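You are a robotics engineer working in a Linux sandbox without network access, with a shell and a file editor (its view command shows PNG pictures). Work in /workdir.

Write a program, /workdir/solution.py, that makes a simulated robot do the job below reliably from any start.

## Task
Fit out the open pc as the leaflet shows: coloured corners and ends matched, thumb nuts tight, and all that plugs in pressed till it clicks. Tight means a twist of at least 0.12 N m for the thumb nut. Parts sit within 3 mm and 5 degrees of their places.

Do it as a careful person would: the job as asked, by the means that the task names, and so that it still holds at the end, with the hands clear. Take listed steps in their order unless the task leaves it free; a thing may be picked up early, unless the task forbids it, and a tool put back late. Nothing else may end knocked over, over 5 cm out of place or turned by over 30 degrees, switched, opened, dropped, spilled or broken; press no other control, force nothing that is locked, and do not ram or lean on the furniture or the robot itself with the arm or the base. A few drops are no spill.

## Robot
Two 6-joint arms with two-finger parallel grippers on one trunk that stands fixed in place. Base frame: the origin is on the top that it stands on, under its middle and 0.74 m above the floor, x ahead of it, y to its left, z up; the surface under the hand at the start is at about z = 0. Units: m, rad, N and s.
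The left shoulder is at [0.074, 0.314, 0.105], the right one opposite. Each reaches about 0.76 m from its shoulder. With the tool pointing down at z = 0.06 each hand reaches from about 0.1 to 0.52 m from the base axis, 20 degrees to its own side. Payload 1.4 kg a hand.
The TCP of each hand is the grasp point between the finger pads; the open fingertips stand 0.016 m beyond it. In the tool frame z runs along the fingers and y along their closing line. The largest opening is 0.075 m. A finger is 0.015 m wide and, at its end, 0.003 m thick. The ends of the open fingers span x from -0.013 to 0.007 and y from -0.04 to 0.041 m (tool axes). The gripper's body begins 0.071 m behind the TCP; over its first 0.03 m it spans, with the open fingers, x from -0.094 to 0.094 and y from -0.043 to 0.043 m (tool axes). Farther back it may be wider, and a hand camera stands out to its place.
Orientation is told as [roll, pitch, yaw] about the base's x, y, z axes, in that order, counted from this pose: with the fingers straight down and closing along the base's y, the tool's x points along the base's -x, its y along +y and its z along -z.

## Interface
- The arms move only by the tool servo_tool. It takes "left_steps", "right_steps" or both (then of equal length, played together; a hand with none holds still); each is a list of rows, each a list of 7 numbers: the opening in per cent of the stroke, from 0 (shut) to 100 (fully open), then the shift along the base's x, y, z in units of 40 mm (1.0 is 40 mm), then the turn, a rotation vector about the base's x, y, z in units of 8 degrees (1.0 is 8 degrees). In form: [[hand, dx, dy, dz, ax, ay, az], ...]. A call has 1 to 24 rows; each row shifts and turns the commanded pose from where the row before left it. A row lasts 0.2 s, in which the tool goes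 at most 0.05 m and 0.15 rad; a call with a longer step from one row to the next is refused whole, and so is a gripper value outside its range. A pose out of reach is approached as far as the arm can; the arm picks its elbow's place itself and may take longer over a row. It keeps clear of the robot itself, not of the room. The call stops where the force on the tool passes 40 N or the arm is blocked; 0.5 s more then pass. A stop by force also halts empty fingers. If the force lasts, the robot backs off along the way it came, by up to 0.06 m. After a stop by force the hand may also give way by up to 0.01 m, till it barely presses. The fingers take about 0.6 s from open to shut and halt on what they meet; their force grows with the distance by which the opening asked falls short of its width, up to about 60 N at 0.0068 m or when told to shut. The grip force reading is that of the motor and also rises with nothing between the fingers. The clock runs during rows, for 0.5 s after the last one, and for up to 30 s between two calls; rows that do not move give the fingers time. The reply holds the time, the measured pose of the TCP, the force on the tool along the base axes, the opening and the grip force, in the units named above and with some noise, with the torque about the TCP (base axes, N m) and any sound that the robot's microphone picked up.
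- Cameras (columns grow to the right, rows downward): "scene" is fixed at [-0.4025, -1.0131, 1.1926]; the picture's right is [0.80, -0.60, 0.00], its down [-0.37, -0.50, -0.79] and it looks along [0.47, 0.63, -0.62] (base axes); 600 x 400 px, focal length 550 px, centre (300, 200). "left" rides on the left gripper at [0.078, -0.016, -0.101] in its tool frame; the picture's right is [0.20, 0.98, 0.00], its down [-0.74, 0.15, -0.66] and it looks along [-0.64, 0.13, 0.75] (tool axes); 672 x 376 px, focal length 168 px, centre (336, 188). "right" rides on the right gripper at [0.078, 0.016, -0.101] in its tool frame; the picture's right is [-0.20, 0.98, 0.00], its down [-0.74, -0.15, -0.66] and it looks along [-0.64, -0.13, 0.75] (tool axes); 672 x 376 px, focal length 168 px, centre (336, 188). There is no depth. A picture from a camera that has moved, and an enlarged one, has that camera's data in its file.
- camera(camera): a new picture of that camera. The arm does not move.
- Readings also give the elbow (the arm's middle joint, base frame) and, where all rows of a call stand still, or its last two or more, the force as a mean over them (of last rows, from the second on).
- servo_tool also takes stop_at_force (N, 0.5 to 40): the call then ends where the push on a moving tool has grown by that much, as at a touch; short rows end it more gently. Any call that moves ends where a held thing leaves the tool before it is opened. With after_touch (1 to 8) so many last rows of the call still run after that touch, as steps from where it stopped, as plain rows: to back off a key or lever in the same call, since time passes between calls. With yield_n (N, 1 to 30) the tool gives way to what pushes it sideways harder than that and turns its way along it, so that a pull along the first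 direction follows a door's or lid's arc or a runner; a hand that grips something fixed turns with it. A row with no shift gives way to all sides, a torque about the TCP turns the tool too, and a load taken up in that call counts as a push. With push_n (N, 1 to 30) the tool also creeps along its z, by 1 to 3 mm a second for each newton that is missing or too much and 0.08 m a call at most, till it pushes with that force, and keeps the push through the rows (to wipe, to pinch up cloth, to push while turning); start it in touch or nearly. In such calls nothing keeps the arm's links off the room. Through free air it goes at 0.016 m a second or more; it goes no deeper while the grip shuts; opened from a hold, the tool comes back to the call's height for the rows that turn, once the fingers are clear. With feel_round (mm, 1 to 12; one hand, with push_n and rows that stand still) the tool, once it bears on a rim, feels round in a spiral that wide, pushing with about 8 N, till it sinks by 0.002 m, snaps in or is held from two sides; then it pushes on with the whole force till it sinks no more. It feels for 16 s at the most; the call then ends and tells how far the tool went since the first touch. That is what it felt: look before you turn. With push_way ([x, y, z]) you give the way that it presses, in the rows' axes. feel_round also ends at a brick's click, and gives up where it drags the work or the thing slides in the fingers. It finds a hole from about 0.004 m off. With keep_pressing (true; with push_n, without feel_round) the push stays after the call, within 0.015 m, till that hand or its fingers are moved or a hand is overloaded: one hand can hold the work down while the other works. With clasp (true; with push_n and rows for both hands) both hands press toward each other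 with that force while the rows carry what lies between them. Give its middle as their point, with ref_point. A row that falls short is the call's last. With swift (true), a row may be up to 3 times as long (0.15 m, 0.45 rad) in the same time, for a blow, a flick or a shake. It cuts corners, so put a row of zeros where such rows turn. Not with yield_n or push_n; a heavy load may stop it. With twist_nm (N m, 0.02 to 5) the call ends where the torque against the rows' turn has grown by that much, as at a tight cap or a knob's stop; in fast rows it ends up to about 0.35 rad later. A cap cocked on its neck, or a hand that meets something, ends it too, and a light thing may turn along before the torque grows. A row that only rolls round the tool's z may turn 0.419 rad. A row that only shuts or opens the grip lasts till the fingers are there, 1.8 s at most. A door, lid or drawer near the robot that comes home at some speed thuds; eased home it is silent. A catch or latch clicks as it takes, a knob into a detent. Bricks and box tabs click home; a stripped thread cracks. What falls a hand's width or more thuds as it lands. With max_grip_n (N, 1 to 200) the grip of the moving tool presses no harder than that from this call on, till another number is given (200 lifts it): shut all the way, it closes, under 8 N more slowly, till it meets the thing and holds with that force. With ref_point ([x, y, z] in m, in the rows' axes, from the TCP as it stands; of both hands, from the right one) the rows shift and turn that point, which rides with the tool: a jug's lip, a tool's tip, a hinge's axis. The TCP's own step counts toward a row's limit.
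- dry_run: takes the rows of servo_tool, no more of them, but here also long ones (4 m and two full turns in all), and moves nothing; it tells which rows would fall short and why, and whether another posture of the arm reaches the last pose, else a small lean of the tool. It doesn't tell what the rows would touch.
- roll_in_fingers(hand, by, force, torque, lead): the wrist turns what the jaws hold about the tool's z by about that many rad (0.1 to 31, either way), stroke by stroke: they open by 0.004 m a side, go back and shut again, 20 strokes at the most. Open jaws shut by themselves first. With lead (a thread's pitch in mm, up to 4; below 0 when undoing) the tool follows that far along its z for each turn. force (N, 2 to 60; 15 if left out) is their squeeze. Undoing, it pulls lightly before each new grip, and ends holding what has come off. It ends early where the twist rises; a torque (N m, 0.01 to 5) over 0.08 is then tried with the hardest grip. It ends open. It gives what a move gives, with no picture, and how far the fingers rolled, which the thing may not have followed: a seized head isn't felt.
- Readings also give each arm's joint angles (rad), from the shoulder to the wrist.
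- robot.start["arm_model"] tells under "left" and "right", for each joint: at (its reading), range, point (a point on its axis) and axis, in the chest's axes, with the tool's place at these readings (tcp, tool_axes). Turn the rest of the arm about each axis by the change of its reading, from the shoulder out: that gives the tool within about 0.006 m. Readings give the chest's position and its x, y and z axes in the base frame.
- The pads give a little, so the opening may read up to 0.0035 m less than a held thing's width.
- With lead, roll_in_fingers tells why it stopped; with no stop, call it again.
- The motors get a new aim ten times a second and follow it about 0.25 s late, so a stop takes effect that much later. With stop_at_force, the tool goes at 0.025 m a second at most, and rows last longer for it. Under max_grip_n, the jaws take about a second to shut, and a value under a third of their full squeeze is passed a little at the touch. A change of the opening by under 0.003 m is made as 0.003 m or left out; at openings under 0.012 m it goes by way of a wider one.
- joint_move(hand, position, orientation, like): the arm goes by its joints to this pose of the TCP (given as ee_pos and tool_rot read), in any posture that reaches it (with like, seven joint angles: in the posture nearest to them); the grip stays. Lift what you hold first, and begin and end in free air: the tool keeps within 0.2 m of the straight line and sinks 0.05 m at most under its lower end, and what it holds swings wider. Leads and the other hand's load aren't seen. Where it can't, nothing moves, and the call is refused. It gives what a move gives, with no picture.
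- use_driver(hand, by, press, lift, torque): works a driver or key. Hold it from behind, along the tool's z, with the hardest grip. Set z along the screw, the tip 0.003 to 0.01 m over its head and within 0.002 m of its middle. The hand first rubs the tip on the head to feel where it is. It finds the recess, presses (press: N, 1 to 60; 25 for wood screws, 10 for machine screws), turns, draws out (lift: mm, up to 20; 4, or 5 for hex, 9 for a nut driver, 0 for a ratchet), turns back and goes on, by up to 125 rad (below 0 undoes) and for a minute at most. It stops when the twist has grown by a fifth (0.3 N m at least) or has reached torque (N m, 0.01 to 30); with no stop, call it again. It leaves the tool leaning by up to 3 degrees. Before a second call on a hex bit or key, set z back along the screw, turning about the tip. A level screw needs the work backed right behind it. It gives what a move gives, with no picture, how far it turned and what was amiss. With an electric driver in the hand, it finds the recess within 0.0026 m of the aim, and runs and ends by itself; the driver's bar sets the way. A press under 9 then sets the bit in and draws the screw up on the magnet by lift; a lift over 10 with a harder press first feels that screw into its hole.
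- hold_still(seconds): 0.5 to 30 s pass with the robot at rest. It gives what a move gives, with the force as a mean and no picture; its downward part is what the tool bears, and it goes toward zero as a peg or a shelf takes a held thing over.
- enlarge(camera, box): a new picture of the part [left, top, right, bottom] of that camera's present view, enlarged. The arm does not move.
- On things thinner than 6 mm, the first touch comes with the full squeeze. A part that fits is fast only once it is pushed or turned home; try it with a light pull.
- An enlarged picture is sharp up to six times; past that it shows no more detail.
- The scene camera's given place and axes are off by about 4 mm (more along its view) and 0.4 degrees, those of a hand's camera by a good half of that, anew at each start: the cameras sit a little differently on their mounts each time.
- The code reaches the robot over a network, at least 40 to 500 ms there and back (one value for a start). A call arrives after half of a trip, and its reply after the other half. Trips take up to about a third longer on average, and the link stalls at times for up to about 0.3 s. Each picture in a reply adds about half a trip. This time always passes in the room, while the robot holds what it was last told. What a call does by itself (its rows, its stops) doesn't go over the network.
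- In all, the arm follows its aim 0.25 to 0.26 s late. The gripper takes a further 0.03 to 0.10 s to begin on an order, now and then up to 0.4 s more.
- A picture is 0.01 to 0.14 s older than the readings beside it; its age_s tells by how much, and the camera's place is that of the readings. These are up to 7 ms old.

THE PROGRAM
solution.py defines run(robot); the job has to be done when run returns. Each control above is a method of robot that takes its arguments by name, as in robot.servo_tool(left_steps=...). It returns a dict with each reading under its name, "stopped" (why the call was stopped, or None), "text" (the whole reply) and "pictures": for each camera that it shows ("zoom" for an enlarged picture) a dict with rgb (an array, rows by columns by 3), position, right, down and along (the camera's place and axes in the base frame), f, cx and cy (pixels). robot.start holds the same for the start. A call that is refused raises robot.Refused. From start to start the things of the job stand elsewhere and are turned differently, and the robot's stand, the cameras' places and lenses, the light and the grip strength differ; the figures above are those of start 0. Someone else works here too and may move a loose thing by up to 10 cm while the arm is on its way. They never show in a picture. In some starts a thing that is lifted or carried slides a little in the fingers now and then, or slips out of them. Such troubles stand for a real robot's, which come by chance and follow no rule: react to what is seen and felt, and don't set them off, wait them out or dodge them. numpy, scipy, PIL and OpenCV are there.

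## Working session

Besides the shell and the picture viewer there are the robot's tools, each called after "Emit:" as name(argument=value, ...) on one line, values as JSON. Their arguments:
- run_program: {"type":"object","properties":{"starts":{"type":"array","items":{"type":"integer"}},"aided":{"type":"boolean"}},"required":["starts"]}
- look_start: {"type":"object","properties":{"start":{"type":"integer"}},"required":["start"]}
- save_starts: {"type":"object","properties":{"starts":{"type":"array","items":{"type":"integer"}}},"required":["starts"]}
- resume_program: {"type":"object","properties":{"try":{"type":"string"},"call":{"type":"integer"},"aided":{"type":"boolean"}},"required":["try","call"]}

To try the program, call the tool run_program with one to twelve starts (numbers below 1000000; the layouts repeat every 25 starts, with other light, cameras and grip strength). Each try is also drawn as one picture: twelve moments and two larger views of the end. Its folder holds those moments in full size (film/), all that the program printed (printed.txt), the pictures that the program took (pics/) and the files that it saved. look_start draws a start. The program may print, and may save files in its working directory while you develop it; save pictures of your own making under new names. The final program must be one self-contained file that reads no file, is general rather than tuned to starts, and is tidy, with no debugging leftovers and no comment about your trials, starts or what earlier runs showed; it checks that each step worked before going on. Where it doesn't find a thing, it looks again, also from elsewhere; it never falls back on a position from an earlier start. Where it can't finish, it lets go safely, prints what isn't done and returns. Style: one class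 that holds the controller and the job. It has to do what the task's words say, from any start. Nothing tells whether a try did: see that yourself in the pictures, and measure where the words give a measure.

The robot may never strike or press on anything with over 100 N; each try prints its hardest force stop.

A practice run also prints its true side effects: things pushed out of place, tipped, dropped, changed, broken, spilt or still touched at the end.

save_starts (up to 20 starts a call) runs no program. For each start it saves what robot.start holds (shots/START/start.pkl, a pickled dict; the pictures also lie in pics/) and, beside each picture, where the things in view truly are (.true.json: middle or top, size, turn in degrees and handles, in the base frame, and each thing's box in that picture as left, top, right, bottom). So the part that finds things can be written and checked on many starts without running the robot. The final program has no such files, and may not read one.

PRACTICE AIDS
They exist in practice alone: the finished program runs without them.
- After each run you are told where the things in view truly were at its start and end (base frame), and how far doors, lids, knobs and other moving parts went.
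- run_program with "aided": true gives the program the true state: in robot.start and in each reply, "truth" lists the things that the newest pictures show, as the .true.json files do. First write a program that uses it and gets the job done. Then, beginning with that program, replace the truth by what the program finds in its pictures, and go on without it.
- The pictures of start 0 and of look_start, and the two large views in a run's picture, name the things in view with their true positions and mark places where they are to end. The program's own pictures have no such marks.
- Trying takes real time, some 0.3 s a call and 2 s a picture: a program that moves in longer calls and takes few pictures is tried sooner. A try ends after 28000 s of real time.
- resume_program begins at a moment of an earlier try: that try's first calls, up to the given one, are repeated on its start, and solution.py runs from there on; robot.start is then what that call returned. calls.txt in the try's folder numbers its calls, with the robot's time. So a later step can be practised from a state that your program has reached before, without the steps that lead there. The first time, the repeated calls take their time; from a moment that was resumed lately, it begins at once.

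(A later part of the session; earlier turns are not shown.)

Emit:
run_program(starts=[79,80,81,67,77,82,83,72,76,65,73,75])

```text
start 79: the program ran to its end; ended at 890 s after 447 calls; force stops 0; side effects: none; picture: runs/056_start79/film.png
truly, at the start (base frame, m): processor middle [0.261, -0.054, 0.023], turned -90.0 degrees; large heat sink middle [0.396, -0.079, 0.018], turned -86.0 degrees; white case fan middle [0.257, -0.16, 0.036], turned -90.0 degrees; power supply middle [0.58, -0.166, 0.028], turned -128.0 degrees; thumb nut middle [0.122, 0.147, 0.008], turned -135.0 degrees; thumb nut middle [0.198, -0.246, 0.008], turned 167.0 degrees; thumb nut middle [0.138, -0.188, 0.008], turned 29.0 degrees; thumb nut middle [0.5, -0.077, 0.008], turned -67.0 degrees; red cooler fan middle [0.097, -0.069, 0.008], turned 23.0 degrees; small heat sink middle [0.377, -0.196, 0.01], turned -99.0 degrees; memory module middle [0.273, 0.416, 0.029], turned -88.0 degrees; memory module middle [0.317, 0.417, 0.029], turned -88.0 degrees; graphics card middle [0.413, 0.421, 0.043], turned -88.0 degrees; network card middle [0.17, 0.375, 0.006], turned 111.0 degrees; disk drive middle [0.461, 0.422, 0.046], turned -88.0 degrees; disk drive middle [0.507, 0.423, 0.046], turned -88.0 degrees
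truly, at the end (base frame, m): large heat sink middle [0.419, 0.214, 0.042], turned -90.0 degrees; white case fan middle [0.257, -0.16, 0.036], turned -90.0 degrees; power supply middle [0.58, -0.166, 0.028], turned -128.0 degrees; thumb nut middle [0.38, 0.177, 0.053], turned 110.0 degrees; thumb nut middle [0.38, 0.252, 0.053], turned 115.0 degrees; thumb nut middle [0.455, 0.252, 0.053], turned 115.0 degrees; thumb nut middle [0.455, 0.177, 0.053], turned -137.0 degrees; red cooler fan middle [0.097, -0.069, 0.008], turned 23.0 degrees; small heat sink middle [0.377, -0.196, 0.01], turned -99.0 degrees; memory module middle [0.273, 0.416, 0.029], turned -88.0 degrees; memory module middle [0.317, 0.417, 0.029], turned -88.0 degrees; graphics card middle [0.413, 0.421, 0.043], turned -88.0 degrees; network card middle [0.17, 0.375, 0.006], turned 111.0 degrees; disk drive middle [0.461, 0.422, 0.046], turned -88.0 degrees; disk drive middle [0.507, 0.423, 0.046], turned -88.0 degrees; two key cap middle [0.276, -0.392, 0.006], turned -108.0 degrees
RESULT 0.0:45 1.0:49 2.0:64 2.1:54 2.2:137/1 2.3:84 calls 447 time 890 cpu 51

start 80: the program ran to its end; ended at 992 s after 440 calls; force stops 0; side effects: none; picture: runs/056_start80/film.png
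truly, at the start (base frame, m): processor middle [0.261, -0.154, 0.023], turned -90.0 degrees; large heat sink middle [0.41, -0.164, 0.018], turned -90.0 degrees; power supply middle [0.504, -0.137, 0.028], turned -1.0 degrees; thumb nut middle [0.212, 0.003, 0.008], turned -167.0 degrees; thumb nut middle [0.196, -0.245, 0.008], turned 156.0 degrees; thumb nut middle [0.166, 0.084, 0.008], turned -144.0 degrees; red cooler fan middle [0.486, -0.264, 0.008], turned 127.0 degrees; small heat sink middle [0.116, -0.149, 0.01], turned 83.0 degrees; memory module middle [0.271, 0.36, 0.029], turned -89.0 degrees; memory module middle [0.315, 0.36, 0.029], turned -89.0 degrees; graphics card middle [0.182, 0.182, 0.008], turned -12.0 degrees; network card middle [0.171, 0.36, 0.006], turned -108.0 degrees; disk drive middle [0.459, 0.362, 0.046], turned -89.0 degrees; disk drive middle [0.505, 0.363, 0.046], turned -89.0 degrees; slotted foam holder middle [0.389, 0.361, 0.014], turned -89.0 degrees; plus key cap middle [0.424, -0.381, 0.006], turned -82.0 degrees
truly, at the end (base frame, m): large heat sink middle [0.417, 0.115, 0.042], turned -90.0 degrees; white case fan middle [0.257, -0.26, 0.036], turned -90.0 degrees; power supply middle [0.504, -0.137, 0.028], turned -1.0 degrees; thumb nut middle [0.38, 0.153, 0.053], turned -179.0 degrees; thumb nut middle [0.455, 0.078, 0.053], turned -160.0 degrees; thumb nut middle [0.455, 0.153, 0.053], turned 135.0 degrees; thumb nut middle [0.38, 0.078, 0.053], turned 161.0 degrees; red cooler fan middle [0.486, -0.264, 0.008], turned 127.0 degrees; memory module middle [0.271, 0.36, 0.029], turned -89.0 degrees; memory module middle [0.315, 0.36, 0.029], turned -89.0 degrees; graphics card middle [0.182, 0.182, 0.008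], turned -12.0 degrees; network card middle [0.171, 0.36, 0.006], turned -108.0 degrees; disk drive middle [0.459, 0.362, 0.046], turned -89.0 degrees; disk drive middle [0.505, 0.363, 0.046], turned -89.0 degrees; three key cap middle [0.279, -0.436, 0.006], turned -68.0 degrees; one key cap middle [0.279, -0.386, 0.006], turned -71.0 degrees
RESULT 0.0:47 1.0:62 2.0:104 2.1:53 2.2:86 2.3:74 calls 440 time 992 cpu 51

start 81: the program ran to its end; ended at 1037 s after 536 calls; force stops 0; side effects: none; picture: runs/056_start81/film.png
truly, at the start (base frame, m): processor middle [0.193, -0.212, 0.023], turned -85.0 degrees; large heat sink middle [0.083, -0.114, 0.018], turned 165.0 degrees; white case fan middle [0.198, -0.318, 0.036], turned -85.0 degrees; power supply middle [0.462, -0.195, 0.028], turned -5.0 degrees; thumb nut middle [0.494, -0.275, 0.008], turned -21.0 degrees; thumb nut middle [0.564, -0.289, 0.008], turned -13.0 degrees; thumb nut middle [0.203, 0.1, 0.008], turned -128.0 degrees; thumb nut middle [0.591, -0.342, 0.008], turned 178.0 degrees; red cooler fan middle [0.445, -0.356, 0.008], turned -80.0 degrees; small heat sink middle [0.613, -0.242, 0.01], turned -179.0 degrees; memory module middle [0.27, 0.326, 0.029], turned -92.0 degrees; memory module middle [0.314, 0.325, 0.029], turned -92.0 degrees; graphics card middle [0.504, 0.417, 0.013], turned -178.0 degrees; network card middle [0.165, 0.296, 0.006], turned 63.0 degrees; disk drive middle [0.457, 0.319, 0.046], turned -92.0 degrees; disk drive middle [0.503, 0.317, 0.046], turned -92.0 degrees
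truly, at the end (base frame, m): large heat sink middle [0.419, 0.065, 0.041], turned -90.0 degrees; white case fan middle [0.198, -0.318, 0.036], turned -85.0 degrees; power supply middle [0.462, -0.195, 0.028], turned -5.0 degrees; thumb nut middle [0.456, 0.102, 0.053], turned 46.0 degrees; thumb nut middle [0.564, -0.289, 0.008], turned -13.0 degrees; thumb nut middle [0.199, 0.02, 0.008], turned -37.0 degrees; thumb nut middle [0.591, -0.342, 0.008], turned 178.0 degrees; red cooler fan middle [0.445, -0.356, 0.008], turned -80.0 degrees; small heat sink middle [0.613, -0.242, 0.01], turned -179.0 degrees; memory module middle [0.27, 0.326, 0.029], turned -92.0 degrees; memory module middle [0.314, 0.325, 0.029], turned -92.0 degrees; graphics card middle [0.504, 0.417, 0.013], turned -178.0 degrees; network card middle [0.165, 0.296, 0.006], turned 63.0 degrees; disk drive middle [0.457, 0.319, 0.046], turned -92.0 degrees; disk drive middle [0.503, 0.317, 0.046], turned -92.0 degrees; one key cap middle [0.279, -0.436, 0.006], turned -71.0 degrees
RESULT 0.0:66 1.0:55 2.0:247/2 2.1:CAP calls 537 time 1037 cpu 54

start 67: the program ran to its end; ended at 979 s after 534 calls; force stops 0; side effects: none; picture: runs/056_start67/film.png
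truly, at the start (base frame, m): processor middle [0.261, -0.354, 0.023], turned -90.0 degrees; large heat sink middle [0.402, -0.383, 0.018], turned 85.0 degrees; white case fan middle [0.257, -0.46, 0.036], turned -90.0 degrees; power supply middle [0.499, -0.39, 0.028], turned 1.0 degrees; thumb nut middle [0.257, -0.293, 0.011], turned 64.0 degrees; thumb nut middle [0.176, -0.217, 0.008], turned 131.0 degrees; thumb nut middle [0.182, -0.422, 0.008], turned 136.0 degrees; thumb nut middle [0.164, -0.274, 0.008], turned 65.0 degrees; red cooler fan middle [0.437, -0.511, 0.008], turned 151.0 degrees; small heat sink middle [0.621, -0.379, 0.01], turned -144.0 degrees; memory module middle [0.254, 0.165, 0.029], turned -95.0 degrees; memory module middle [0.297, 0.161, 0.029], turned -95.0 degrees; graphics card middle [0.168, 0.039, 0.008], turned 25.0 degrees; network card middle [0.165, 0.182, 0.006], turned 1.0 degrees; disk drive middle [0.441, 0.148, 0.046], turned -95.0 degrees; disk drive middle [0.487, 0.143, 0.046], turned -95.0 degrees
truly, at the end (base frame, m): large heat sink middle [0.418, -0.084, 0.041], turned 90.0 degrees; white case fan middle [0.257, -0.46, 0.036], turned -90.0 degrees; power supply middle [0.499, -0.39, 0.028], turned 1.0 degrees; thumb nut middle [0.455, -0.047, 0.053], turned -54.0 degrees; thumb nut middle [0.455, -0.122, 0.053], turned -43.0 degrees; thumb nut middle [0.195, -0.086, 0.008], turned 91.0 degrees; thumb nut middle [0.38, -0.047, 0.053], turned -6.0 degrees; red cooler fan middle [0.437, -0.511, 0.008], turned 151.0 degrees; small heat sink middle [0.621, -0.379, 0.01], turned -144.0 degrees; memory module middle [0.254, 0.165, 0.029], turned -95.0 degrees; memory module middle [0.297, 0.161, 0.029], turned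 -95.0 degrees; graphics card middle [0.168, 0.039, 0.008], turned 25.0 degrees; network card middle [0.165, 0.182, 0.006], turned 1.0 degrees; disk drive middle [0.441, 0.148, 0.046], turned -95.0 degrees; disk drive middle [0.487, 0.143, 0.046], turned -95.0 degrees; pegged foam holder middle [0.283, -0.41, 0.01], turned -90.0 degrees
RESULT 0.0:44 1.0:51 2.0:194/1 2.1:71 2.2:73 2.3:CAP calls 535 time 979 cpu 54

start 77: the program ran to its end; ended at 931 s after 430 calls; force stops 0; side effects: none; picture: runs/056_start77/film.png
truly, at the start (base frame, m): processor middle [0.261, -0.154, 0.023], turned -90.0 degrees; large heat sink middle [0.401, -0.177, 0.018], turned -83.0 degrees; white case fan middle [0.257, -0.26, 0.036], turned -90.0 degrees; power supply middle [0.635, -0.216, 0.028], turned -10.0 degrees; thumb nut middle [0.179, 0.059, 0.008], turned -43.0 degrees; thumb nut middle [0.121, -0.033, 0.008], turned -115.0 degrees; thumb nut middle [0.384, -0.319, 0.008], turned -4.0 degrees; thumb nut middle [0.496, -0.151, 0.008], turned -138.0 degrees; red cooler fan middle [0.516, -0.278, 0.008], turned 139.0 degrees; small heat sink middle [0.187, -0.155, 0.01], turned -164.0 degrees; memory module middle [0.257, 0.367, 0.029], turned -97.0 degrees; memory module middle [0.301, 0.362, 0.029], turned -97.0 degrees; graphics card middle [0.512, 0.139, 0.008], turned 89.0 degrees; network card middle [0.198, 0.318, 0.006], turned 78.0 degrees; disk drive middle [0.444, 0.344, 0.046], turned -97.0 degrees; disk drive middle [0.489, 0.338, 0.046], turned -97.0 degrees
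truly, at the end (base frame, m): large heat sink middle [0.418, 0.116, 0.041], turned -90.0 degrees; white case fan middle [0.257, -0.26, 0.036], turned -90.0 degrees; power supply middle [0.635, -0.216, 0.028], turned -10.0 degrees; thumb nut middle [0.455, 0.078, 0.053], turned -135.0 degrees; thumb nut middle [0.455, 0.153, 0.053], turned -140.0 degrees; thumb nut middle [0.38, 0.153, 0.053], turned -44.0 degrees; thumb nut middle [0.383, 0.081, 0.05], turned 43.0 degrees; red cooler fan middle [0.516, -0.278, 0.008], turned 139.0 degrees; small heat sink middle [0.187, -0.155, 0.01], turned -164.0 degrees; memory module middle [0.257, 0.367, 0.029], turned -97.0 degrees; memory module middle [0.301, 0.362, 0.029], turned -97.0 degrees; graphics card middle [0.512, 0.139, 0.008], turned 89.0 degrees; network card middle [0.198, 0.318, 0.006], turned 78.0 degrees; disk drive middle [0.444, 0.344, 0.046], turned -97.0 degrees; disk drive middle [0.489, 0.338, 0.046], turned -97.0 degrees; three key cap middle [0.279, -0.436, 0.006], turned -68.0 degrees
RESULT 0.0:45 1.0:59 2.0:79 2.1:90 2.2:61 2.3:82 calls 430 time 931 cpu 45

start 82: the program ran to its end; ended at 515 s after 255 calls; force stops 0; side effects: none; picture: runs/056_start82/film.png
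truly, at the start (base frame, m): processor middle [0.233, -0.183, 0.023], turned -91.0 degrees; large heat sink middle [0.41, -0.173, 0.018], turned -89.0 degrees; white case fan middle [0.228, -0.289, 0.036], turned -91.0 degrees; power supply middle [0.499, -0.144, 0.028], turned -1.0 degrees; thumb nut middle [0.473, -0.292, 0.008], turned 169.0 degrees; thumb nut middle [0.389, -0.315, 0.008], turned 65.0 degrees; thumb nut middle [0.218, 0.016, 0.008], turned 81.0 degrees; thumb nut middle [0.555, -0.255, 0.008], turned 145.0 degrees; red cooler fan middle [0.03, -0.161, 0.008], turned -100.0 degrees; small heat sink middle [0.652, -0.289, 0.01], turned 68.0 degrees; memory module middle [0.229, 0.372, 0.029], turned -85.0 degrees; memory module middle [0.273, 0.376, 0.029], turned -85.0 degrees; graphics card middle [0.452, 0.276, 0.008], turned 15.0 degrees; network card middle [0.176, 0.371, 0.011], turned -22.0 degrees; disk drive middle [0.416, 0.388, 0.046], turned -85.0 degrees; disk drive middle [0.462, 0.391, 0.046], turned -85.0 degrees
truly, at the end (base frame, m): large heat sink middle [0.41, -0.173, 0.018], turned -89.0 degrees; white case fan middle [0.228, -0.289, 0.036], turned -91.0 degrees; power supply middle [0.499, -0.144, 0.028], turned -1.0 degrees; thumb nut middle [0.473, -0.292, 0.008], turned 169.0 degrees; thumb nut middle [0.389, -0.315, 0.008], turned 65.0 degrees; thumb nut middle [0.218, 0.016, 0.008], turned 81.0 degrees; thumb nut middle [0.555, -0.255, 0.008], turned 145.0 degrees; small heat sink middle [0.652, -0.289, 0.01], turned 68.0 degrees; memory module middle [0.39, 0.024, 0.033], turned 0.0 degrees; memory module middle [0.39, 0.05, 0.033], turned 0.0 degrees; graphics card middle [0.452, 0.276, 0.008], turned 15.0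 degrees; network card middle [0.286, 0.168, 0.042], turned -91.0 degrees; disk drive middle [0.316, -0.012, 0.044], turned 0.0 degrees; disk drive middle [0.462, 0.391, 0.046], turned -85.0 degrees; one key cap middle [0.279, -0.386, 0.006], turned -71.0 degrees; three key cap middle [0.279, -0.436, 0.006], turned -68.0 degrees
RESULT 6.0:51 6.1:52 7.0:89 9.0:48 calls 255 time 515 cpu 18

start 83: the program ran to its end; ended at 852 s after 450 calls; force stops 0; side effects: none; picture: runs/056_start83/film.png
truly, at the start (base frame, m): processor middle [0.262, -0.252, 0.023], turned -90.0 degrees; large heat sink middle [0.403, -0.254, 0.018], turned -86.0 degrees; white case fan middle [0.259, -0.358, 0.036], turned -90.0 degrees; power supply middle [0.539, -0.342, 0.028], turned 19.0 degrees; thumb nut middle [0.216, -0.017, 0.008], turned -169.0 degrees; thumb nut middle [0.075, -0.11, 0.008], turned 80.0 degrees; thumb nut middle [0.368, -0.415, 0.008], turned 121.0 degrees; red cooler fan middle [0.444, -0.378, 0.008], turned -74.0 degrees; small heat sink middle [0.485, -0.46, 0.01], turned 113.0 degrees; memory module middle [0.262, 0.27, 0.029], turned -92.0 degrees; memory module middle [0.306, 0.268, 0.029], turned -92.0 degrees; graphics card middle [0.392, 0.35, 0.04], turned 81.0 degrees; network card middle [0.166, 0.202, 0.006], turned 174.0 degrees; disk drive middle [0.45, 0.262, 0.046], turned -92.0 degrees; disk drive middle [0.496, 0.26, 0.046], turned -92.0 degrees; slotted foam holder middle [0.38, 0.265, 0.014], turned -92.0 degrees
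truly, at the end (base frame, m): large heat sink middle [0.403, -0.254, 0.018], turned -86.0 degrees; white case fan middle [0.259, -0.358, 0.036], turned -90.0 degrees; power supply middle [0.539, -0.342, 0.028], turned 19.0 degrees; thumb nut middle [0.16, -0.392, 0.008], turned 85.0 degrees; thumb nut middle [0.216, -0.017, 0.008], turned -169.0 degrees; thumb nut middle [0.075, -0.11, 0.008], turned 80.0 degrees; thumb nut middle [0.368, -0.415, 0.008], turned 121.0 degrees; red cooler fan middle [0.444, -0.378, 0.008], turned -74.0 degrees; small heat sink middle [0.485, -0.46, 0.01], turned 113.0 degrees; memory module middle [0.39, -0.05, 0.032], turned 0.0 degrees; memory module middle [0.39, -0.076, 0.032], turned 0.0 degrees; graphics card middle [0.391, 0.35, 0.04], turned 81.0 degrees; network card middle [0.286, 0.068, 0.042], turned -90.0 degrees; disk drive middle [0.316, -0.112, 0.044], turned 0.0 degrees; disk drive middle [0.494, 0.26, 0.046], turned -92.0 degrees; open pc middle [0.368, -0.03, 0.02], turned -90.0 degrees
RESULT 6.0:127 6.1:114/1 7.0:133/1 9.0:62 calls 450 time 852 cpu 46

start 72: the program ran to its end; ended at 836 s after 425 calls; force stops 0; side effects: none; picture: runs/056_start72/film.png
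truly, at the start (base frame, m): processor middle [0.275, -0.087, 0.023], turned -90.0 degrees; large heat sink middle [0.427, -0.069, 0.018], turned -78.0 degrees; white case fan middle [0.271, -0.193, 0.036], turned -90.0 degrees; power supply middle [0.572, -0.124, 0.028], turned 93.0 degrees; thumb nut middle [0.115, -0.071, 0.008], turned -63.0 degrees; thumb nut middle [0.222, 0.161, 0.008], turned 46.0 degrees; thumb nut middle [0.51, 0.028, 0.008], turned 26.0 degrees; thumb nut middle [0.448, -0.222, 0.008], turned -166.0 degrees; red cooler fan middle [0.156, 0.089, 0.008], turned 76.0 degrees; small heat sink middle [0.465, -0.154, 0.01], turned -179.0 degrees; memory module middle [0.259, 0.475, 0.029], turned -90.0 degrees; memory module middle [0.303, 0.475, 0.029], turned -90.0 degrees; graphics card middle [0.189, 0.432, 0.008], turned 97.0 degrees; network card middle [0.18, 0.282, 0.006], turned -125.0 degrees; disk drive middle [0.447, 0.476, 0.046], turned -90.0 degrees; disk drive middle [0.493, 0.477, 0.046], turned -90.0 degrees
truly, at the end (base frame, m): processor middle [0.275, -0.087, 0.023], turned -90.0 degrees; large heat sink middle [0.427, -0.069, 0.018], turned -78.0 degrees; power supply middle [0.572, -0.124, 0.028], turned 93.0 degrees; thumb nut middle [0.222, 0.161, 0.008], turned 46.0 degrees; thumb nut middle [0.51, 0.028, 0.008], turned 26.0 degrees; thumb nut middle [0.448, -0.222, 0.008], turned -166.0 degrees; red cooler fan middle [0.156, 0.089, 0.008], turned 76.0 degrees; small heat sink middle [0.465, -0.154, 0.01], turned -179.0 degrees; memory module middle [0.389, 0.124, 0.033], turned 0.0 degrees; memory module middle [0.39, 0.15, 0.033], turned 0.0 degrees; graphics card middle [0.189, 0.432, 0.008], turned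 97.0 degrees; network card middle [0.286, 0.268, 0.042], turned -90.0 degrees; disk drive middle [0.316, 0.088, 0.044], turned 0.0 degrees; disk drive middle [0.493, 0.477, 0.046], turned -90.0 degrees; two key cap middle [0.276, -0.392, 0.006], turned -108.0 degrees; three key cap middle [0.279, -0.336, 0.006], turned -68.0 degrees
RESULT 6.0:187/2 6.1:66 7.0:108 9.0:49 calls 425 time 836 cpu 35

start 76: the program ran to its end; ended at 784 s after 415 calls; force stops 0; side effects: none; picture: runs/056_start76/film.png
truly, at the start (base frame, m): processor middle [0.268, -0.392, 0.023], turned -93.0 degrees; large heat sink middle [0.151, -0.414, 0.018], turned 149.0 degrees; white case fan middle [0.259, -0.498, 0.036], turned -93.0 degrees; power supply middle [0.531, -0.41, 0.028], turned 94.0 degrees; thumb nut middle [0.397, -0.433, 0.008], turned 21.0 degrees; thumb nut middle [0.188, -0.262, 0.008], turned 24.0 degrees; thumb nut middle [0.187, -0.015, 0.008], turned 88.0 degrees; thumb nut middle [0.332, -0.406, 0.016], turned 81.0 degrees; red cooler fan middle [0.533, -0.504, 0.008], turned 179.0 degrees; small heat sink middle [0.392, -0.381, 0.01], turned 135.0 degrees; memory module middle [0.206, 0.185, 0.029], turned -104.0 degrees; memory module middle [0.248, 0.174, 0.029], turned -104.0 degrees; graphics card middle [0.342, 0.151, 0.043], turned -104.0 degrees; network card middle [0.291, 0.26, 0.017], turned -78.0 degrees; disk drive middle [0.388, 0.138, 0.046], turned -104.0 degrees; disk drive middle [0.433, 0.127, 0.046], turned -104.0 degrees
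truly, at the end (base frame, m): processor middle [0.268, -0.392, 0.023], turned -93.0 degrees; large heat sink middle [0.151, -0.414, 0.018], turned 149.0 degrees; white case fan middle [0.259, -0.498, 0.036], turned -93.0 degrees; power supply middle [0.531, -0.41, 0.028], turned 94.0 degrees; thumb nut middle [0.397, -0.433, 0.008], turned 21.0 degrees; thumb nut middle [0.188, -0.262, 0.008], turned 24.0 degrees; thumb nut middle [0.332, -0.406, 0.016], turned 81.0 degrees; red cooler fan middle [0.533, -0.504, 0.008], turned 179.0 degrees; small heat sink middle [0.392, -0.381, 0.01], turned 135.0 degrees; memory module middle [0.39, -0.176, 0.032], turned 0.0 degrees; memory module middle [0.391, -0.15, 0.032], turned 0.0 degrees; graphics card middle [0.344, 0.15, 0.043], turned -105.0 degrees; network card middle [0.286, -0.032, 0.042], turned -90.0 degrees; disk drive middle [0.316, -0.212, 0.044], turned 0.0 degrees; disk drive middle [0.435, 0.126, 0.046], turned -105.0 degrees; purple usb lead middle [0.212, 0.46, 0.003]
RESULT 6.0:98 6.1:111 7.0:85 9.0:105 calls 415 time 784 cpu 36

start 65: the program ran to its end; ended at 520 s after 274 calls; force stops 0; side effects: none; picture: runs/056_start65/film.png
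truly, at the start (base frame, m): processor middle [0.172, -0.173, 0.023], turned -51.0 degrees; large heat sink middle [0.432, -0.216, 0.018], turned 82.0 degrees; white case fan middle [0.235, -0.258, 0.036], turned -51.0 degrees; power supply middle [0.571, -0.291, 0.028], turned -91.0 degrees; thumb nut middle [0.177, 0.064, 0.008], turned -84.0 degrees; thumb nut middle [0.461, -0.109, 0.008], turned 119.0 degrees; thumb nut middle [0.508, -0.08, 0.008], turned -103.0 degrees; thumb nut middle [0.485, -0.4, 0.008], turned 17.0 degrees; red cooler fan middle [0.553, -0.201, 0.008], turned 43.0 degrees; small heat sink middle [0.151, -0.029, 0.01], turned -37.0 degrees; memory module middle [0.25, 0.335, 0.029], turned -90.0 degrees; memory module middle [0.294, 0.335, 0.029], turned -90.0 degrees; graphics card middle [0.193, 0.35, 0.008], turned 86.0 degrees; network card middle [0.57, 0.327, 0.006], turned -152.0 degrees; disk drive middle [0.438, 0.335, 0.046], turned -90.0 degrees; disk drive middle [0.484, 0.335, 0.046], turned -90.0 degrees
truly, at the end (base frame, m): processor middle [0.172, -0.173, 0.023], turned -51.0 degrees; large heat sink middle [0.432, -0.216, 0.018], turned 82.0 degrees; white case fan middle [0.235, -0.258, 0.036], turned -51.0 degrees; power supply middle [0.571, -0.291, 0.028], turned -91.0 degrees; thumb nut middle [0.177, 0.064, 0.008], turned -84.0 degrees; thumb nut middle [0.461, -0.109, 0.008], turned 119.0 degrees; thumb nut middle [0.508, -0.08, 0.008], turned -103.0 degrees; thumb nut middle [0.485, -0.4, 0.008], turned 17.0 degrees; red cooler fan middle [0.553, -0.201, 0.008], turned 43.0 degrees; small heat sink middle [0.151, -0.029, 0.01], turned -37.0 degrees; memory module middle [0.391, 0.024, 0.033], turned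 0.0 degrees; memory module middle [0.391, 0.05, 0.033], turned 0.0 degrees; graphics card middle [0.193, 0.35, 0.008], turned 86.0 degrees; network card middle [0.286, 0.168, 0.042], turned -90.0 degrees; disk drive middle [0.316, -0.012, 0.044], turned 0.0 degrees; disk drive middle [0.482, 0.335, 0.046], turned -90.0 degrees
RESULT 6.0:49 6.1:51 7.0:112 9.0:47 calls 274 time 520 cpu 24

start 73: the program ran to its end; ended at 968 s after 491 calls; force stops 0; side effects: none; picture: runs/056_start73/film.png
truly, at the start (base frame, m): large heat sink middle [0.406, -0.156, 0.018], turned -71.0 degrees; white case fan middle [0.253, -0.265, 0.036], turned -90.0 degrees; power supply middle [0.561, -0.239, 0.028], turned 144.0 degrees; thumb nut middle [0.187, 0.08, 0.008], turned -140.0 degrees; thumb nut middle [0.475, -0.245, 0.008], turned -157.0 degrees; thumb nut middle [0.126, -0.144, 0.008], turned -14.0 degrees; thumb nut middle [0.18, -0.017, 0.008], turned 154.0 degrees; red cooler fan middle [0.382, -0.263, 0.008], turned -90.0 degrees; small heat sink middle [0.445, -0.338, 0.01], turned 175.0 degrees; memory module middle [0.276, 0.363, 0.029], turned -89.0 degrees; memory module middle [0.32, 0.364, 0.029], turned -89.0 degrees; graphics card middle [0.389, 0.234, 0.024], turned 0.0 degrees; network card middle [0.165, 0.311, 0.006], turned 171.0 degrees; disk drive middle [0.463, 0.367, 0.046], turned -89.0 degrees; disk drive middle [0.509, 0.367, 0.046], turned -89.0 degrees; slotted foam holder middle [0.394, 0.365, 0.014], turned -89.0 degrees
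truly, at the end (base frame, m): processor middle [0.258, -0.159, 0.023], turned -90.0 degrees; large heat sink middle [0.406, -0.156, 0.018], turned -71.0 degrees; white case fan middle [0.253, -0.265, 0.036], turned -90.0 degrees; power supply middle [0.561, -0.239, 0.028], turned 144.0 degrees; thumb nut middle [0.475, -0.245, 0.008], turned -157.0 degrees; thumb nut middle [0.126, -0.144, 0.008], turned -14.0 degrees; thumb nut middle [0.18, -0.017, 0.008], turned 154.0 degrees; red cooler fan middle [0.382, -0.263, 0.008], turned -90.0 degrees; small heat sink middle [0.445, -0.338, 0.01], turned 175.0 degrees; memory module middle [0.391, 0.024, 0.033], turned 0.0 degrees; memory module middle [0.39, 0.05, 0.033], turned 0.0 degrees; graphics card middle [0.389, 0.235, 0.024], turned 0.0 degrees; network card middle [0.286, 0.168, 0.042], turned -91.0 degrees; disk drive middle [0.095, 0.103, 0.037], turned -45.0 degrees; disk drive middle [0.509, 0.367, 0.046], turned -89.0 degrees; three key cap middle [0.279, -0.436, 0.006], turned -68.0 degrees
RESULT 6.0:97/1 6.1:128/2 7.0:165/1 9.0:CAP calls 492 time 968 cpu 46

start 75: the program ran to its end; ended at 670 s after 351 calls; force stops 0; side effects: none; picture: runs/056_start75/film.png
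truly, at the start (base frame, m): processor middle [0.266, -0.085, 0.023], turned -94.0 degrees; large heat sink middle [0.41, -0.112, 0.018], turned -90.0 degrees; power supply middle [0.502, -0.119, 0.028], turned -2.0 degrees; thumb nut middle [0.201, 0.102, 0.008], turned 88.0 degrees; thumb nut middle [0.42, -0.264, 0.008], turned -79.0 degrees; thumb nut middle [0.107, 0.056, 0.008], turned -118.0 degrees; thumb nut middle [0.215, -0.149, 0.011], turned -163.0 degrees; small heat sink middle [0.383, -0.207, 0.01], turned -91.0 degrees; memory module middle [0.212, 0.428, 0.029], turned -93.0 degrees; memory module middle [0.256, 0.425, 0.029], turned -93.0 degrees; graphics card middle [0.352, 0.421, 0.043], turned -93.0 degrees; network card middle [0.573, 0.384, 0.006], turned 8.0 degrees; disk drive middle [0.4, 0.418, 0.046], turned -93.0 degrees; disk drive middle [0.445, 0.415, 0.046], turned -93.0 degrees; plus key cap middle [0.424, -0.331, 0.006], turned -82.0 degrees; num lock key cap middle [0.348, -0.334, 0.006], turned -108.0 degrees
truly, at the end (base frame, m): processor middle [0.266, -0.085, 0.023], turned -94.0 degrees; large heat sink middle [0.41, -0.112, 0.018], turned -90.0 degrees; power supply middle [0.502, -0.119, 0.028], turned -2.0 degrees; thumb nut middle [0.201, 0.102, 0.008], turned 88.0 degrees; thumb nut middle [0.42, -0.264, 0.008], turned -79.0 degrees; thumb nut middle [0.107, 0.056, 0.008], turned -118.0 degrees; red cooler fan middle [0.616, -0.173, 0.008], turned 65.0 degrees; small heat sink middle [0.383, -0.207, 0.01], turned -91.0 degrees; memory module middle [0.39, 0.074, 0.032], turned 0.0 degrees; memory module middle [0.39, 0.1, 0.032], turned 0.0 degrees; graphics card middle [0.352, 0.421, 0.043], turned -93.0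 degrees; network card middle [0.286, 0.218, 0.042], turned -91.0 degrees; disk drive middle [0.4, 0.418, 0.046], turned -93.0 degrees; disk drive middle [0.316, 0.038, 0.044], turned 0.0 degrees; two key cap middle [0.276, -0.442, 0.006], turned -108.0 degrees; three key cap middle [0.279, -0.386, 0.006], turned -68.0 degrees
RESULT 6.0:52 6.1:96 7.0:132 9.0:56 calls 351 time 670 cpu 28
```

```bash
cd /workdir && ls && ls tries 2>/dev/null | tail -30
```

```text
__pycache__
dev
exp
final.sh
mk.sh
pics
runs
shots
solution.py
src
src_c10
src_c11
src_c12
src_c13
src_c14
src_c15
src_c6
src_c7
src_c8
src_c9
start0
survey.py
survey2.py
```

```bash
cd /workdir && ls runs | grep '^056' ; for s in 77; do echo "=== $s"; cut -c1-200 runs/056_start$s/log.txt | grep -v '^ *$' | tail -120; done
```

```text
056_start65
056_start67
056_start72
056_start73
056_start75
056_start76
056_start77
056_start79
056_start80
056_start81
056_start82
056_start83
=== 77
[190]    register left found 0.43 [ 0.  -0.1  0.2] [-0.   0.5 -0. ]
[191]    register right found 0.42 [-0.1  0.1  0.5] [-2.1  2.8  0.6]
[191] seated thumb nut views 2 found 0.46 [0.5 0.2 0.1 0.  0.2 4.6]
== 2.1 thumb nut
[191] plan thumb nut holds [0, 6] ends [0.4 1. ] cost 5.9 right hand_over
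[191] plan thumb nut holds [8, 13] ends [0.4 1. ] cost 2.9 left insert
[191] plan thumb nut holds [0, 6] ends [0.4 1. ] cost 7.0 right hand_over
[196] inspect thumb nut found 0.51 merit 0.36 [-1.6  0.3 -1.1 -0.7  0.5 -1.9] at [199.9  45.    5.9] rivals 0.15
[205] load thumb nut views 1 found 0.38 width 15.3 [-0.  -1.2 -0.1 -1.4  0.   0.2]
[205] plan thumb nut holds [1] ends [0.4 1. ] cost 2.1 left insert
[210]    register left found 0.45 [-0.2 -0.1  0.2] [ 0.6 -0.3 -1. ]
[211]    register right found 0.64 [-0.1  0.2  0.4] [-1.7  3.1  0.7]
[211] load thumb nut views 2 found 0.45 width 15.3 [ 0.1  0.4  0.2  0.8 -0.3 -1.3]
[213]    register left found 0.46 [-0.2 -0.1  0.2] [ 0.8  0.2 -1. ]
[214]    register right found 0.66 [-0.1  0.2  0.4] [-1.7  3.   0.7]
[214] load thumb nut views 2 found 0.46 width 15.3 [ 0.1 -0.2  0.2 -0.1  0.   0.2]
[231] touch aimed [0. 0.] 
[231]   seen [-0.2 -1.1 -0.1  1.8 -0.2  9. ] height 9.1 F [ 0.3 -0.9  4.2] rim
[232]    register left found 0.47 [-0.1 -0.1  0.1] [ 0.6  0.1 -0.2]
[233]    register right found 0.64 [-0.1  0.2  0.5] [-2.1  3.4  0.7]
[233]    register right found 0.51 [-0.   0.1  0.5] [-1.3 -2.8 -0.9]
[233] load thumb nut views 2 found 0.53 width 15.3 [-0.   0.2  0.  -0.1 -0.   0.1]
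[233]   seen [-0.1 -1.4 -0.3  1.7 -0.   9.7] height 9.8 F [ 0.3 -0.9  4.2] rim
[236]    register left found 0.43 [-0.1 -0.1  0.1] [ 0.6 -0.7 -1. ]
[237]    register right found 0.63 [-0.1  0.2  0.5] [-2.3  3.4  0.7]
[237]    register right found 0.49 [0.  0.1 0.5] [-1.4 -0.5 -1.3]
[237] load thumb nut views 2 found 0.49 width 15.3 [-0.1  0.  -0.   0.3 -0.1 -0.4]
[251] touch aimed [-0.6 -0.6] 
[251]   seen [-0.1 -0.9  0.   1.  -0.8  9.5] height 9.6 F [-1.4  1.9  3.3] rim
[252]    register left found 0.47 [-0.1 -0.1  0.1] [ 0.5  0.2 -0. ]
[253]    register right found 0.64 [-0.1  0.2  0.5] [-2.3  3.4  0.6]
[253]    register right found 0.51 [-0.1  0.   0.5] [-1.5  4.  -1.6]
[253] load thumb nut views 2 found 0.50 width 15.3 [ 0.2 -0.1  0.3 -0.3  0.2  0.4]
[253]   seen [ 0.3 -0.8  0.   1.6  0.  10. ] height 10.1 F [-1.4  1.9  3.3] rim
[256]    register left found 0.45 [-0.2 -0.1  0.1] [ 0.8 -0.1 -0.9]
[257]    register right found 0.63 [-0.1  0.2  0.5] [-2.5  3.3  0.5]
[257]    register right found 0.46 [-0.   0.2  0.5] [-2.9 -0.8  1.4]
[257] load thumb nut views 2 found 0.49 width 15.3 [-0.1  0.3 -0.1  0.3 -0.1 -0.5]
[273] touch aimed [-1.  -0.8] 
[273]   seen [-0.1 -0.6 -0.1 -0.7 -0.7  3.8] height 3.8 F [0.4 0.  3.5] in
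[274]    register left found 0.49 [-0.2 -0.2  0.2] [ 1.4  0.1 -0.3]
[275]    register right found 0.60 [-0.1  0.2  0.6] [-2.5  3.7  0.6]
[275]    register right found 0.51 [-0.   0.1  0.7] [-1.7 -0.5 -1. ]
[275] load thumb nut views 2 found 0.48 width 15.3 [ 0.2 -1.1  0.2  0.2 -0.   0.2]
[275]   seen [ 0.1  0.4 -0.1 -0.5 -0.9  4.4] height 4.5 F [0.4 0.  3.5] in
[276]    press 8 moved [-1.  -0.6 -1.6] F [ 2.3 -6.   7.2]
[276] pressed 8 F [ 2.3 -6.   7.2] silent
[280]    register left found 0.47 [-0.1 -0.1  0.2] [ 1.2 -0.2 -0.9]
[281]    register right found 0.58 [-0.1  0.2  0.6] [-2.5  3.7  0.6]
[281]    register right found 0.56 [-0.1  0.2  0.6] [-2.5  3.7  0.6]
[281] seated thumb nut views 2 found 0.49 [ 0.6  0.3  0.  -0.3 -0.4  4.7]
== 2.2 thumb nut
[281] plan thumb nut holds [0, 6] ends [0.4 1. ] cost 6.0 right hand_over
[281] plan thumb nut holds [0, 6] ends [0.4 1. ] cost 6.9 right hand_over
[286] inspect thumb nut found 0.61 merit 0.49 [-1.5 -0.6  0.3  0.6 -0.5  0.3] at [ 408.5 -321.9    4.9] rivals 0.24
[294] load thumb nut views 1 found 0.60 width 9.9 [-0.1  1.4 -0.3 -0.5  0.5 -0.9]
[294] plan thumb nut holds [1] ends [0.4 1. ] cost 5.7 right hand_over
[301]    register left found 0.57 [-0.3  0.3 -0.4] [0.3 2.7 0.1]
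[301] load thumb nut views 2 found 0.59 width 9.9 [ 0.1 -1.1 -0.1 -0.7 -0.3  1.1]
[304] offer found 0.37 [ 0.1 -0.   0.4  3.6  1.7  3.3]
[307] offer found 0.40 [-0.2  0.9  0.  -0.2 -0.2  1.2]
[316] load thumb nut views 1 found 0.48 width 15.3 [-0.2 -1.4  0.1 -2.6 -0.7  2.3]
[316] plan thumb nut holds [1] ends [0.4 1. ] cost 0.5 left insert
[321]    register left found 0.39 [0.2 0.  0.7] [-0.6  2.4  0.4]
[321]    register left found 0.42 [0.2 0.1 0.6] [-0.8  2.5  0.8]
[322]    register right found 0.40 [0.1 0.1 0.6] [-2.2  1.8 -1.1]
[322] load thumb nut views 2 found 0.55 width 15.3 [ 0.2  2.  -0.2 -1.9  0.5  1.9]
[326]    register left found 0.35 [0.2 0.  0.7] [-0.4  2.7  0.6]
[326]    register left found 0.38 [0.2 0.  0.7] [-0.5  2.7  0.7]
[327]    register right found 0.39 [0.1 0.1 0.6] [-2.4  1.7 -1.2]
[327]    register right found 0.54 [0.5 0.1 0.5] [-2.1  2.3 -1.9]
[327] load thumb nut views 2 found 0.56 width 15.3 [ 0.2  0.4 -0.1 -0.1  0.   0.2]
[334] touch aimed [0. 0.] 
[334]   seen [-0.2  0.2  0.2 -0.3 -0.5  4.3] height 4.4 F [1.2 0.5 4.1] in
[335]    register left found 0.33 [0.1 0.1 0.7] [-0.4  2.4  0.8]
[335]    register left found 0.36 [0.1 0.1 0.7] [-0.6  2.4  1. ]
[336]    register right found 0.41 [0.1 0.1 0.7] [-2.8  1.8 -1. ]
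[336] load thumb nut views 2 found 0.48 width 15.3 [ 0.   0.8  0.1 -0.1 -0.1 -0.2]
[336]   seen [-0.1 -0.5  0.1 -0.  -0.2  4.6] height 4.7 F [1.2 0.5 4.1] in
[337]    press 8 moved [-0.7  0.4 -0.8] F [0.5 1.5 8.1]
[337] pressed 8 F [0.5 1.5 8.1] silent
[341]    register left found 0.35 [0.1 0.1 0.7] [-0.3  2.3  0.9]
[341]    register left found 0.39 [0.2 0.  0.7] [-0.5  2.3  1.3]
[342]    register right found 0.39 [0.1 0.1 0.7] [-2.8  1.8 -1. ]
[342]    register right found 0.53 [0.5 0.1 0.6] [-2.4  2.5 -1.8]
[342] seated thumb nut views 2 found 0.59 [-0.2  0.1 -0.   0.2 -0.2  4.5]
== 2.3 thumb nut
[342] plan thumb nut holds [0, 6] ends [0.4 0.5] cost 7.0 right hand_over
[348] inspect thumb nut found 0.52 merit 0.37 [ 1.2  0.7  0.1 -0.4 -0.8 -0.1] at [ 487.6 -165.7    5.7] rivals 0.19
[361] load thumb nut views 1 found 0.39 width 9.9 [-0.1  0.4 -0.2 -0.2  0.5 -1.1]
[361] plan thumb nut holds [1] ends [0.4 0.5] cost 6.1 right hand_over
[368]    register left found 0.44 [ 0.4  0.3 -0. ] [ 0.1 -1.2 -0.6]
[368] load thumb nut views 2 found 0.51 width 9.9 [ 0.1 -0.4  0.3 -0.4 -0.1  0.6]
[371] offer found 0.58 [-0.5 -0.3 -0.   2.5 -0.2  0.9]
[375] offer found 0.60 [-0.1 -0.2 -0.1 -0.   0.1  0.3]
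[383] load thumb nut views 1 found 0.25 width 15.3 [0.2 0.8 0.1 0.4 0.1 0.2]
[386]    register right found 0.50 [-0.1  0.1  0.6] [-0.2  2.9 -1. ]
[386] load thumb nut views 2 found 0.41 width 15.3 [-4.2 -3.2 -1.6  1.5 -0.4 -2.2]
[386] plan thumb nut holds [1] ends [0.4 0.5] cost 0.7 left insert
[393]    register left found 0.43 [-0.  -0.   0.5] [ 0.9  0.4 -0.1]
[394]    register right found 0.45 [0.2 0.1 0.5] [-0.4  1.7 -0. ]
[394] load thumb nut views 2 found 0.51 width 15.3 [-0.5 -9.9  0.1  1.  -0.4 -1.5]
[399]    register left found 0.43 [-0.1 -0.1  0.5] [ 1.2 -0.  -0.2]
[400]    register right found 0.44 [0.1 0.1 0.5] [-0.3  2.1 -0.3]
[400] load thumb nut views 2 found 0.37 width 15.3 [ 0.   0.4 -0.   0.9 -0.1 -0.9]
[416] touch aimed [0. 0.] 
[416]   seen [ 0.3  0.8 -0.2 -1.5  0.3  2.2] height 2.3 F [-0.2 -1.   4.6] in
[417]    register left found 0.44 [-0.1  0.3  0.1] [ 1.5  0.4 -0.4]
[418]    register right found 0.41 [ 0.  -0.   0.4] [-0.6  2.8 -0.3]
[418] load thumb nut views 2 found 0.21 width 15.3 [-0.  -0.  -0.   0.1 -0.1 -0. ]
[418]   seen [ 0.1  0.5 -0.6 -2.   0.2  2.1] height 2.2 F [-0.2 -1.   4.6] in
[419]    press 8 moved [-1.5 -0.7 -1.6] F [1.4 1.7 8.7]
[419] pressed 8 F [1.4 1.7 8.7] silent
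[423]    register left found 0.46 [-0.2  0.2  0.2] [ 2.6  0.2 -0.9]
[424]    register right found 0.43 [0.1 0.1 0.6] [-0.7  2.6  0.1]
[424] seated thumb nut views 2 found 0.30 [-6.7 -2.7 -0.1 -1.2 -1.3  0.5]
[426] anchored [ 0.1  0.   0.   0.3 -0.2 -0. ] F [-0.1  0.4  0.3]
[429] anchored [0. 0. 0. 0. 0. 0.] F [ 0.  -0.4  0.4]
audit pct 50 90 99 [ 2.8 11.2 34.8  0.5  1.9  7. ]
RESULT 0.0:45 1.0:59 2.0:79 2.1:90 2.2:61 2.3:82 calls 430 time 931 cpu 45
```

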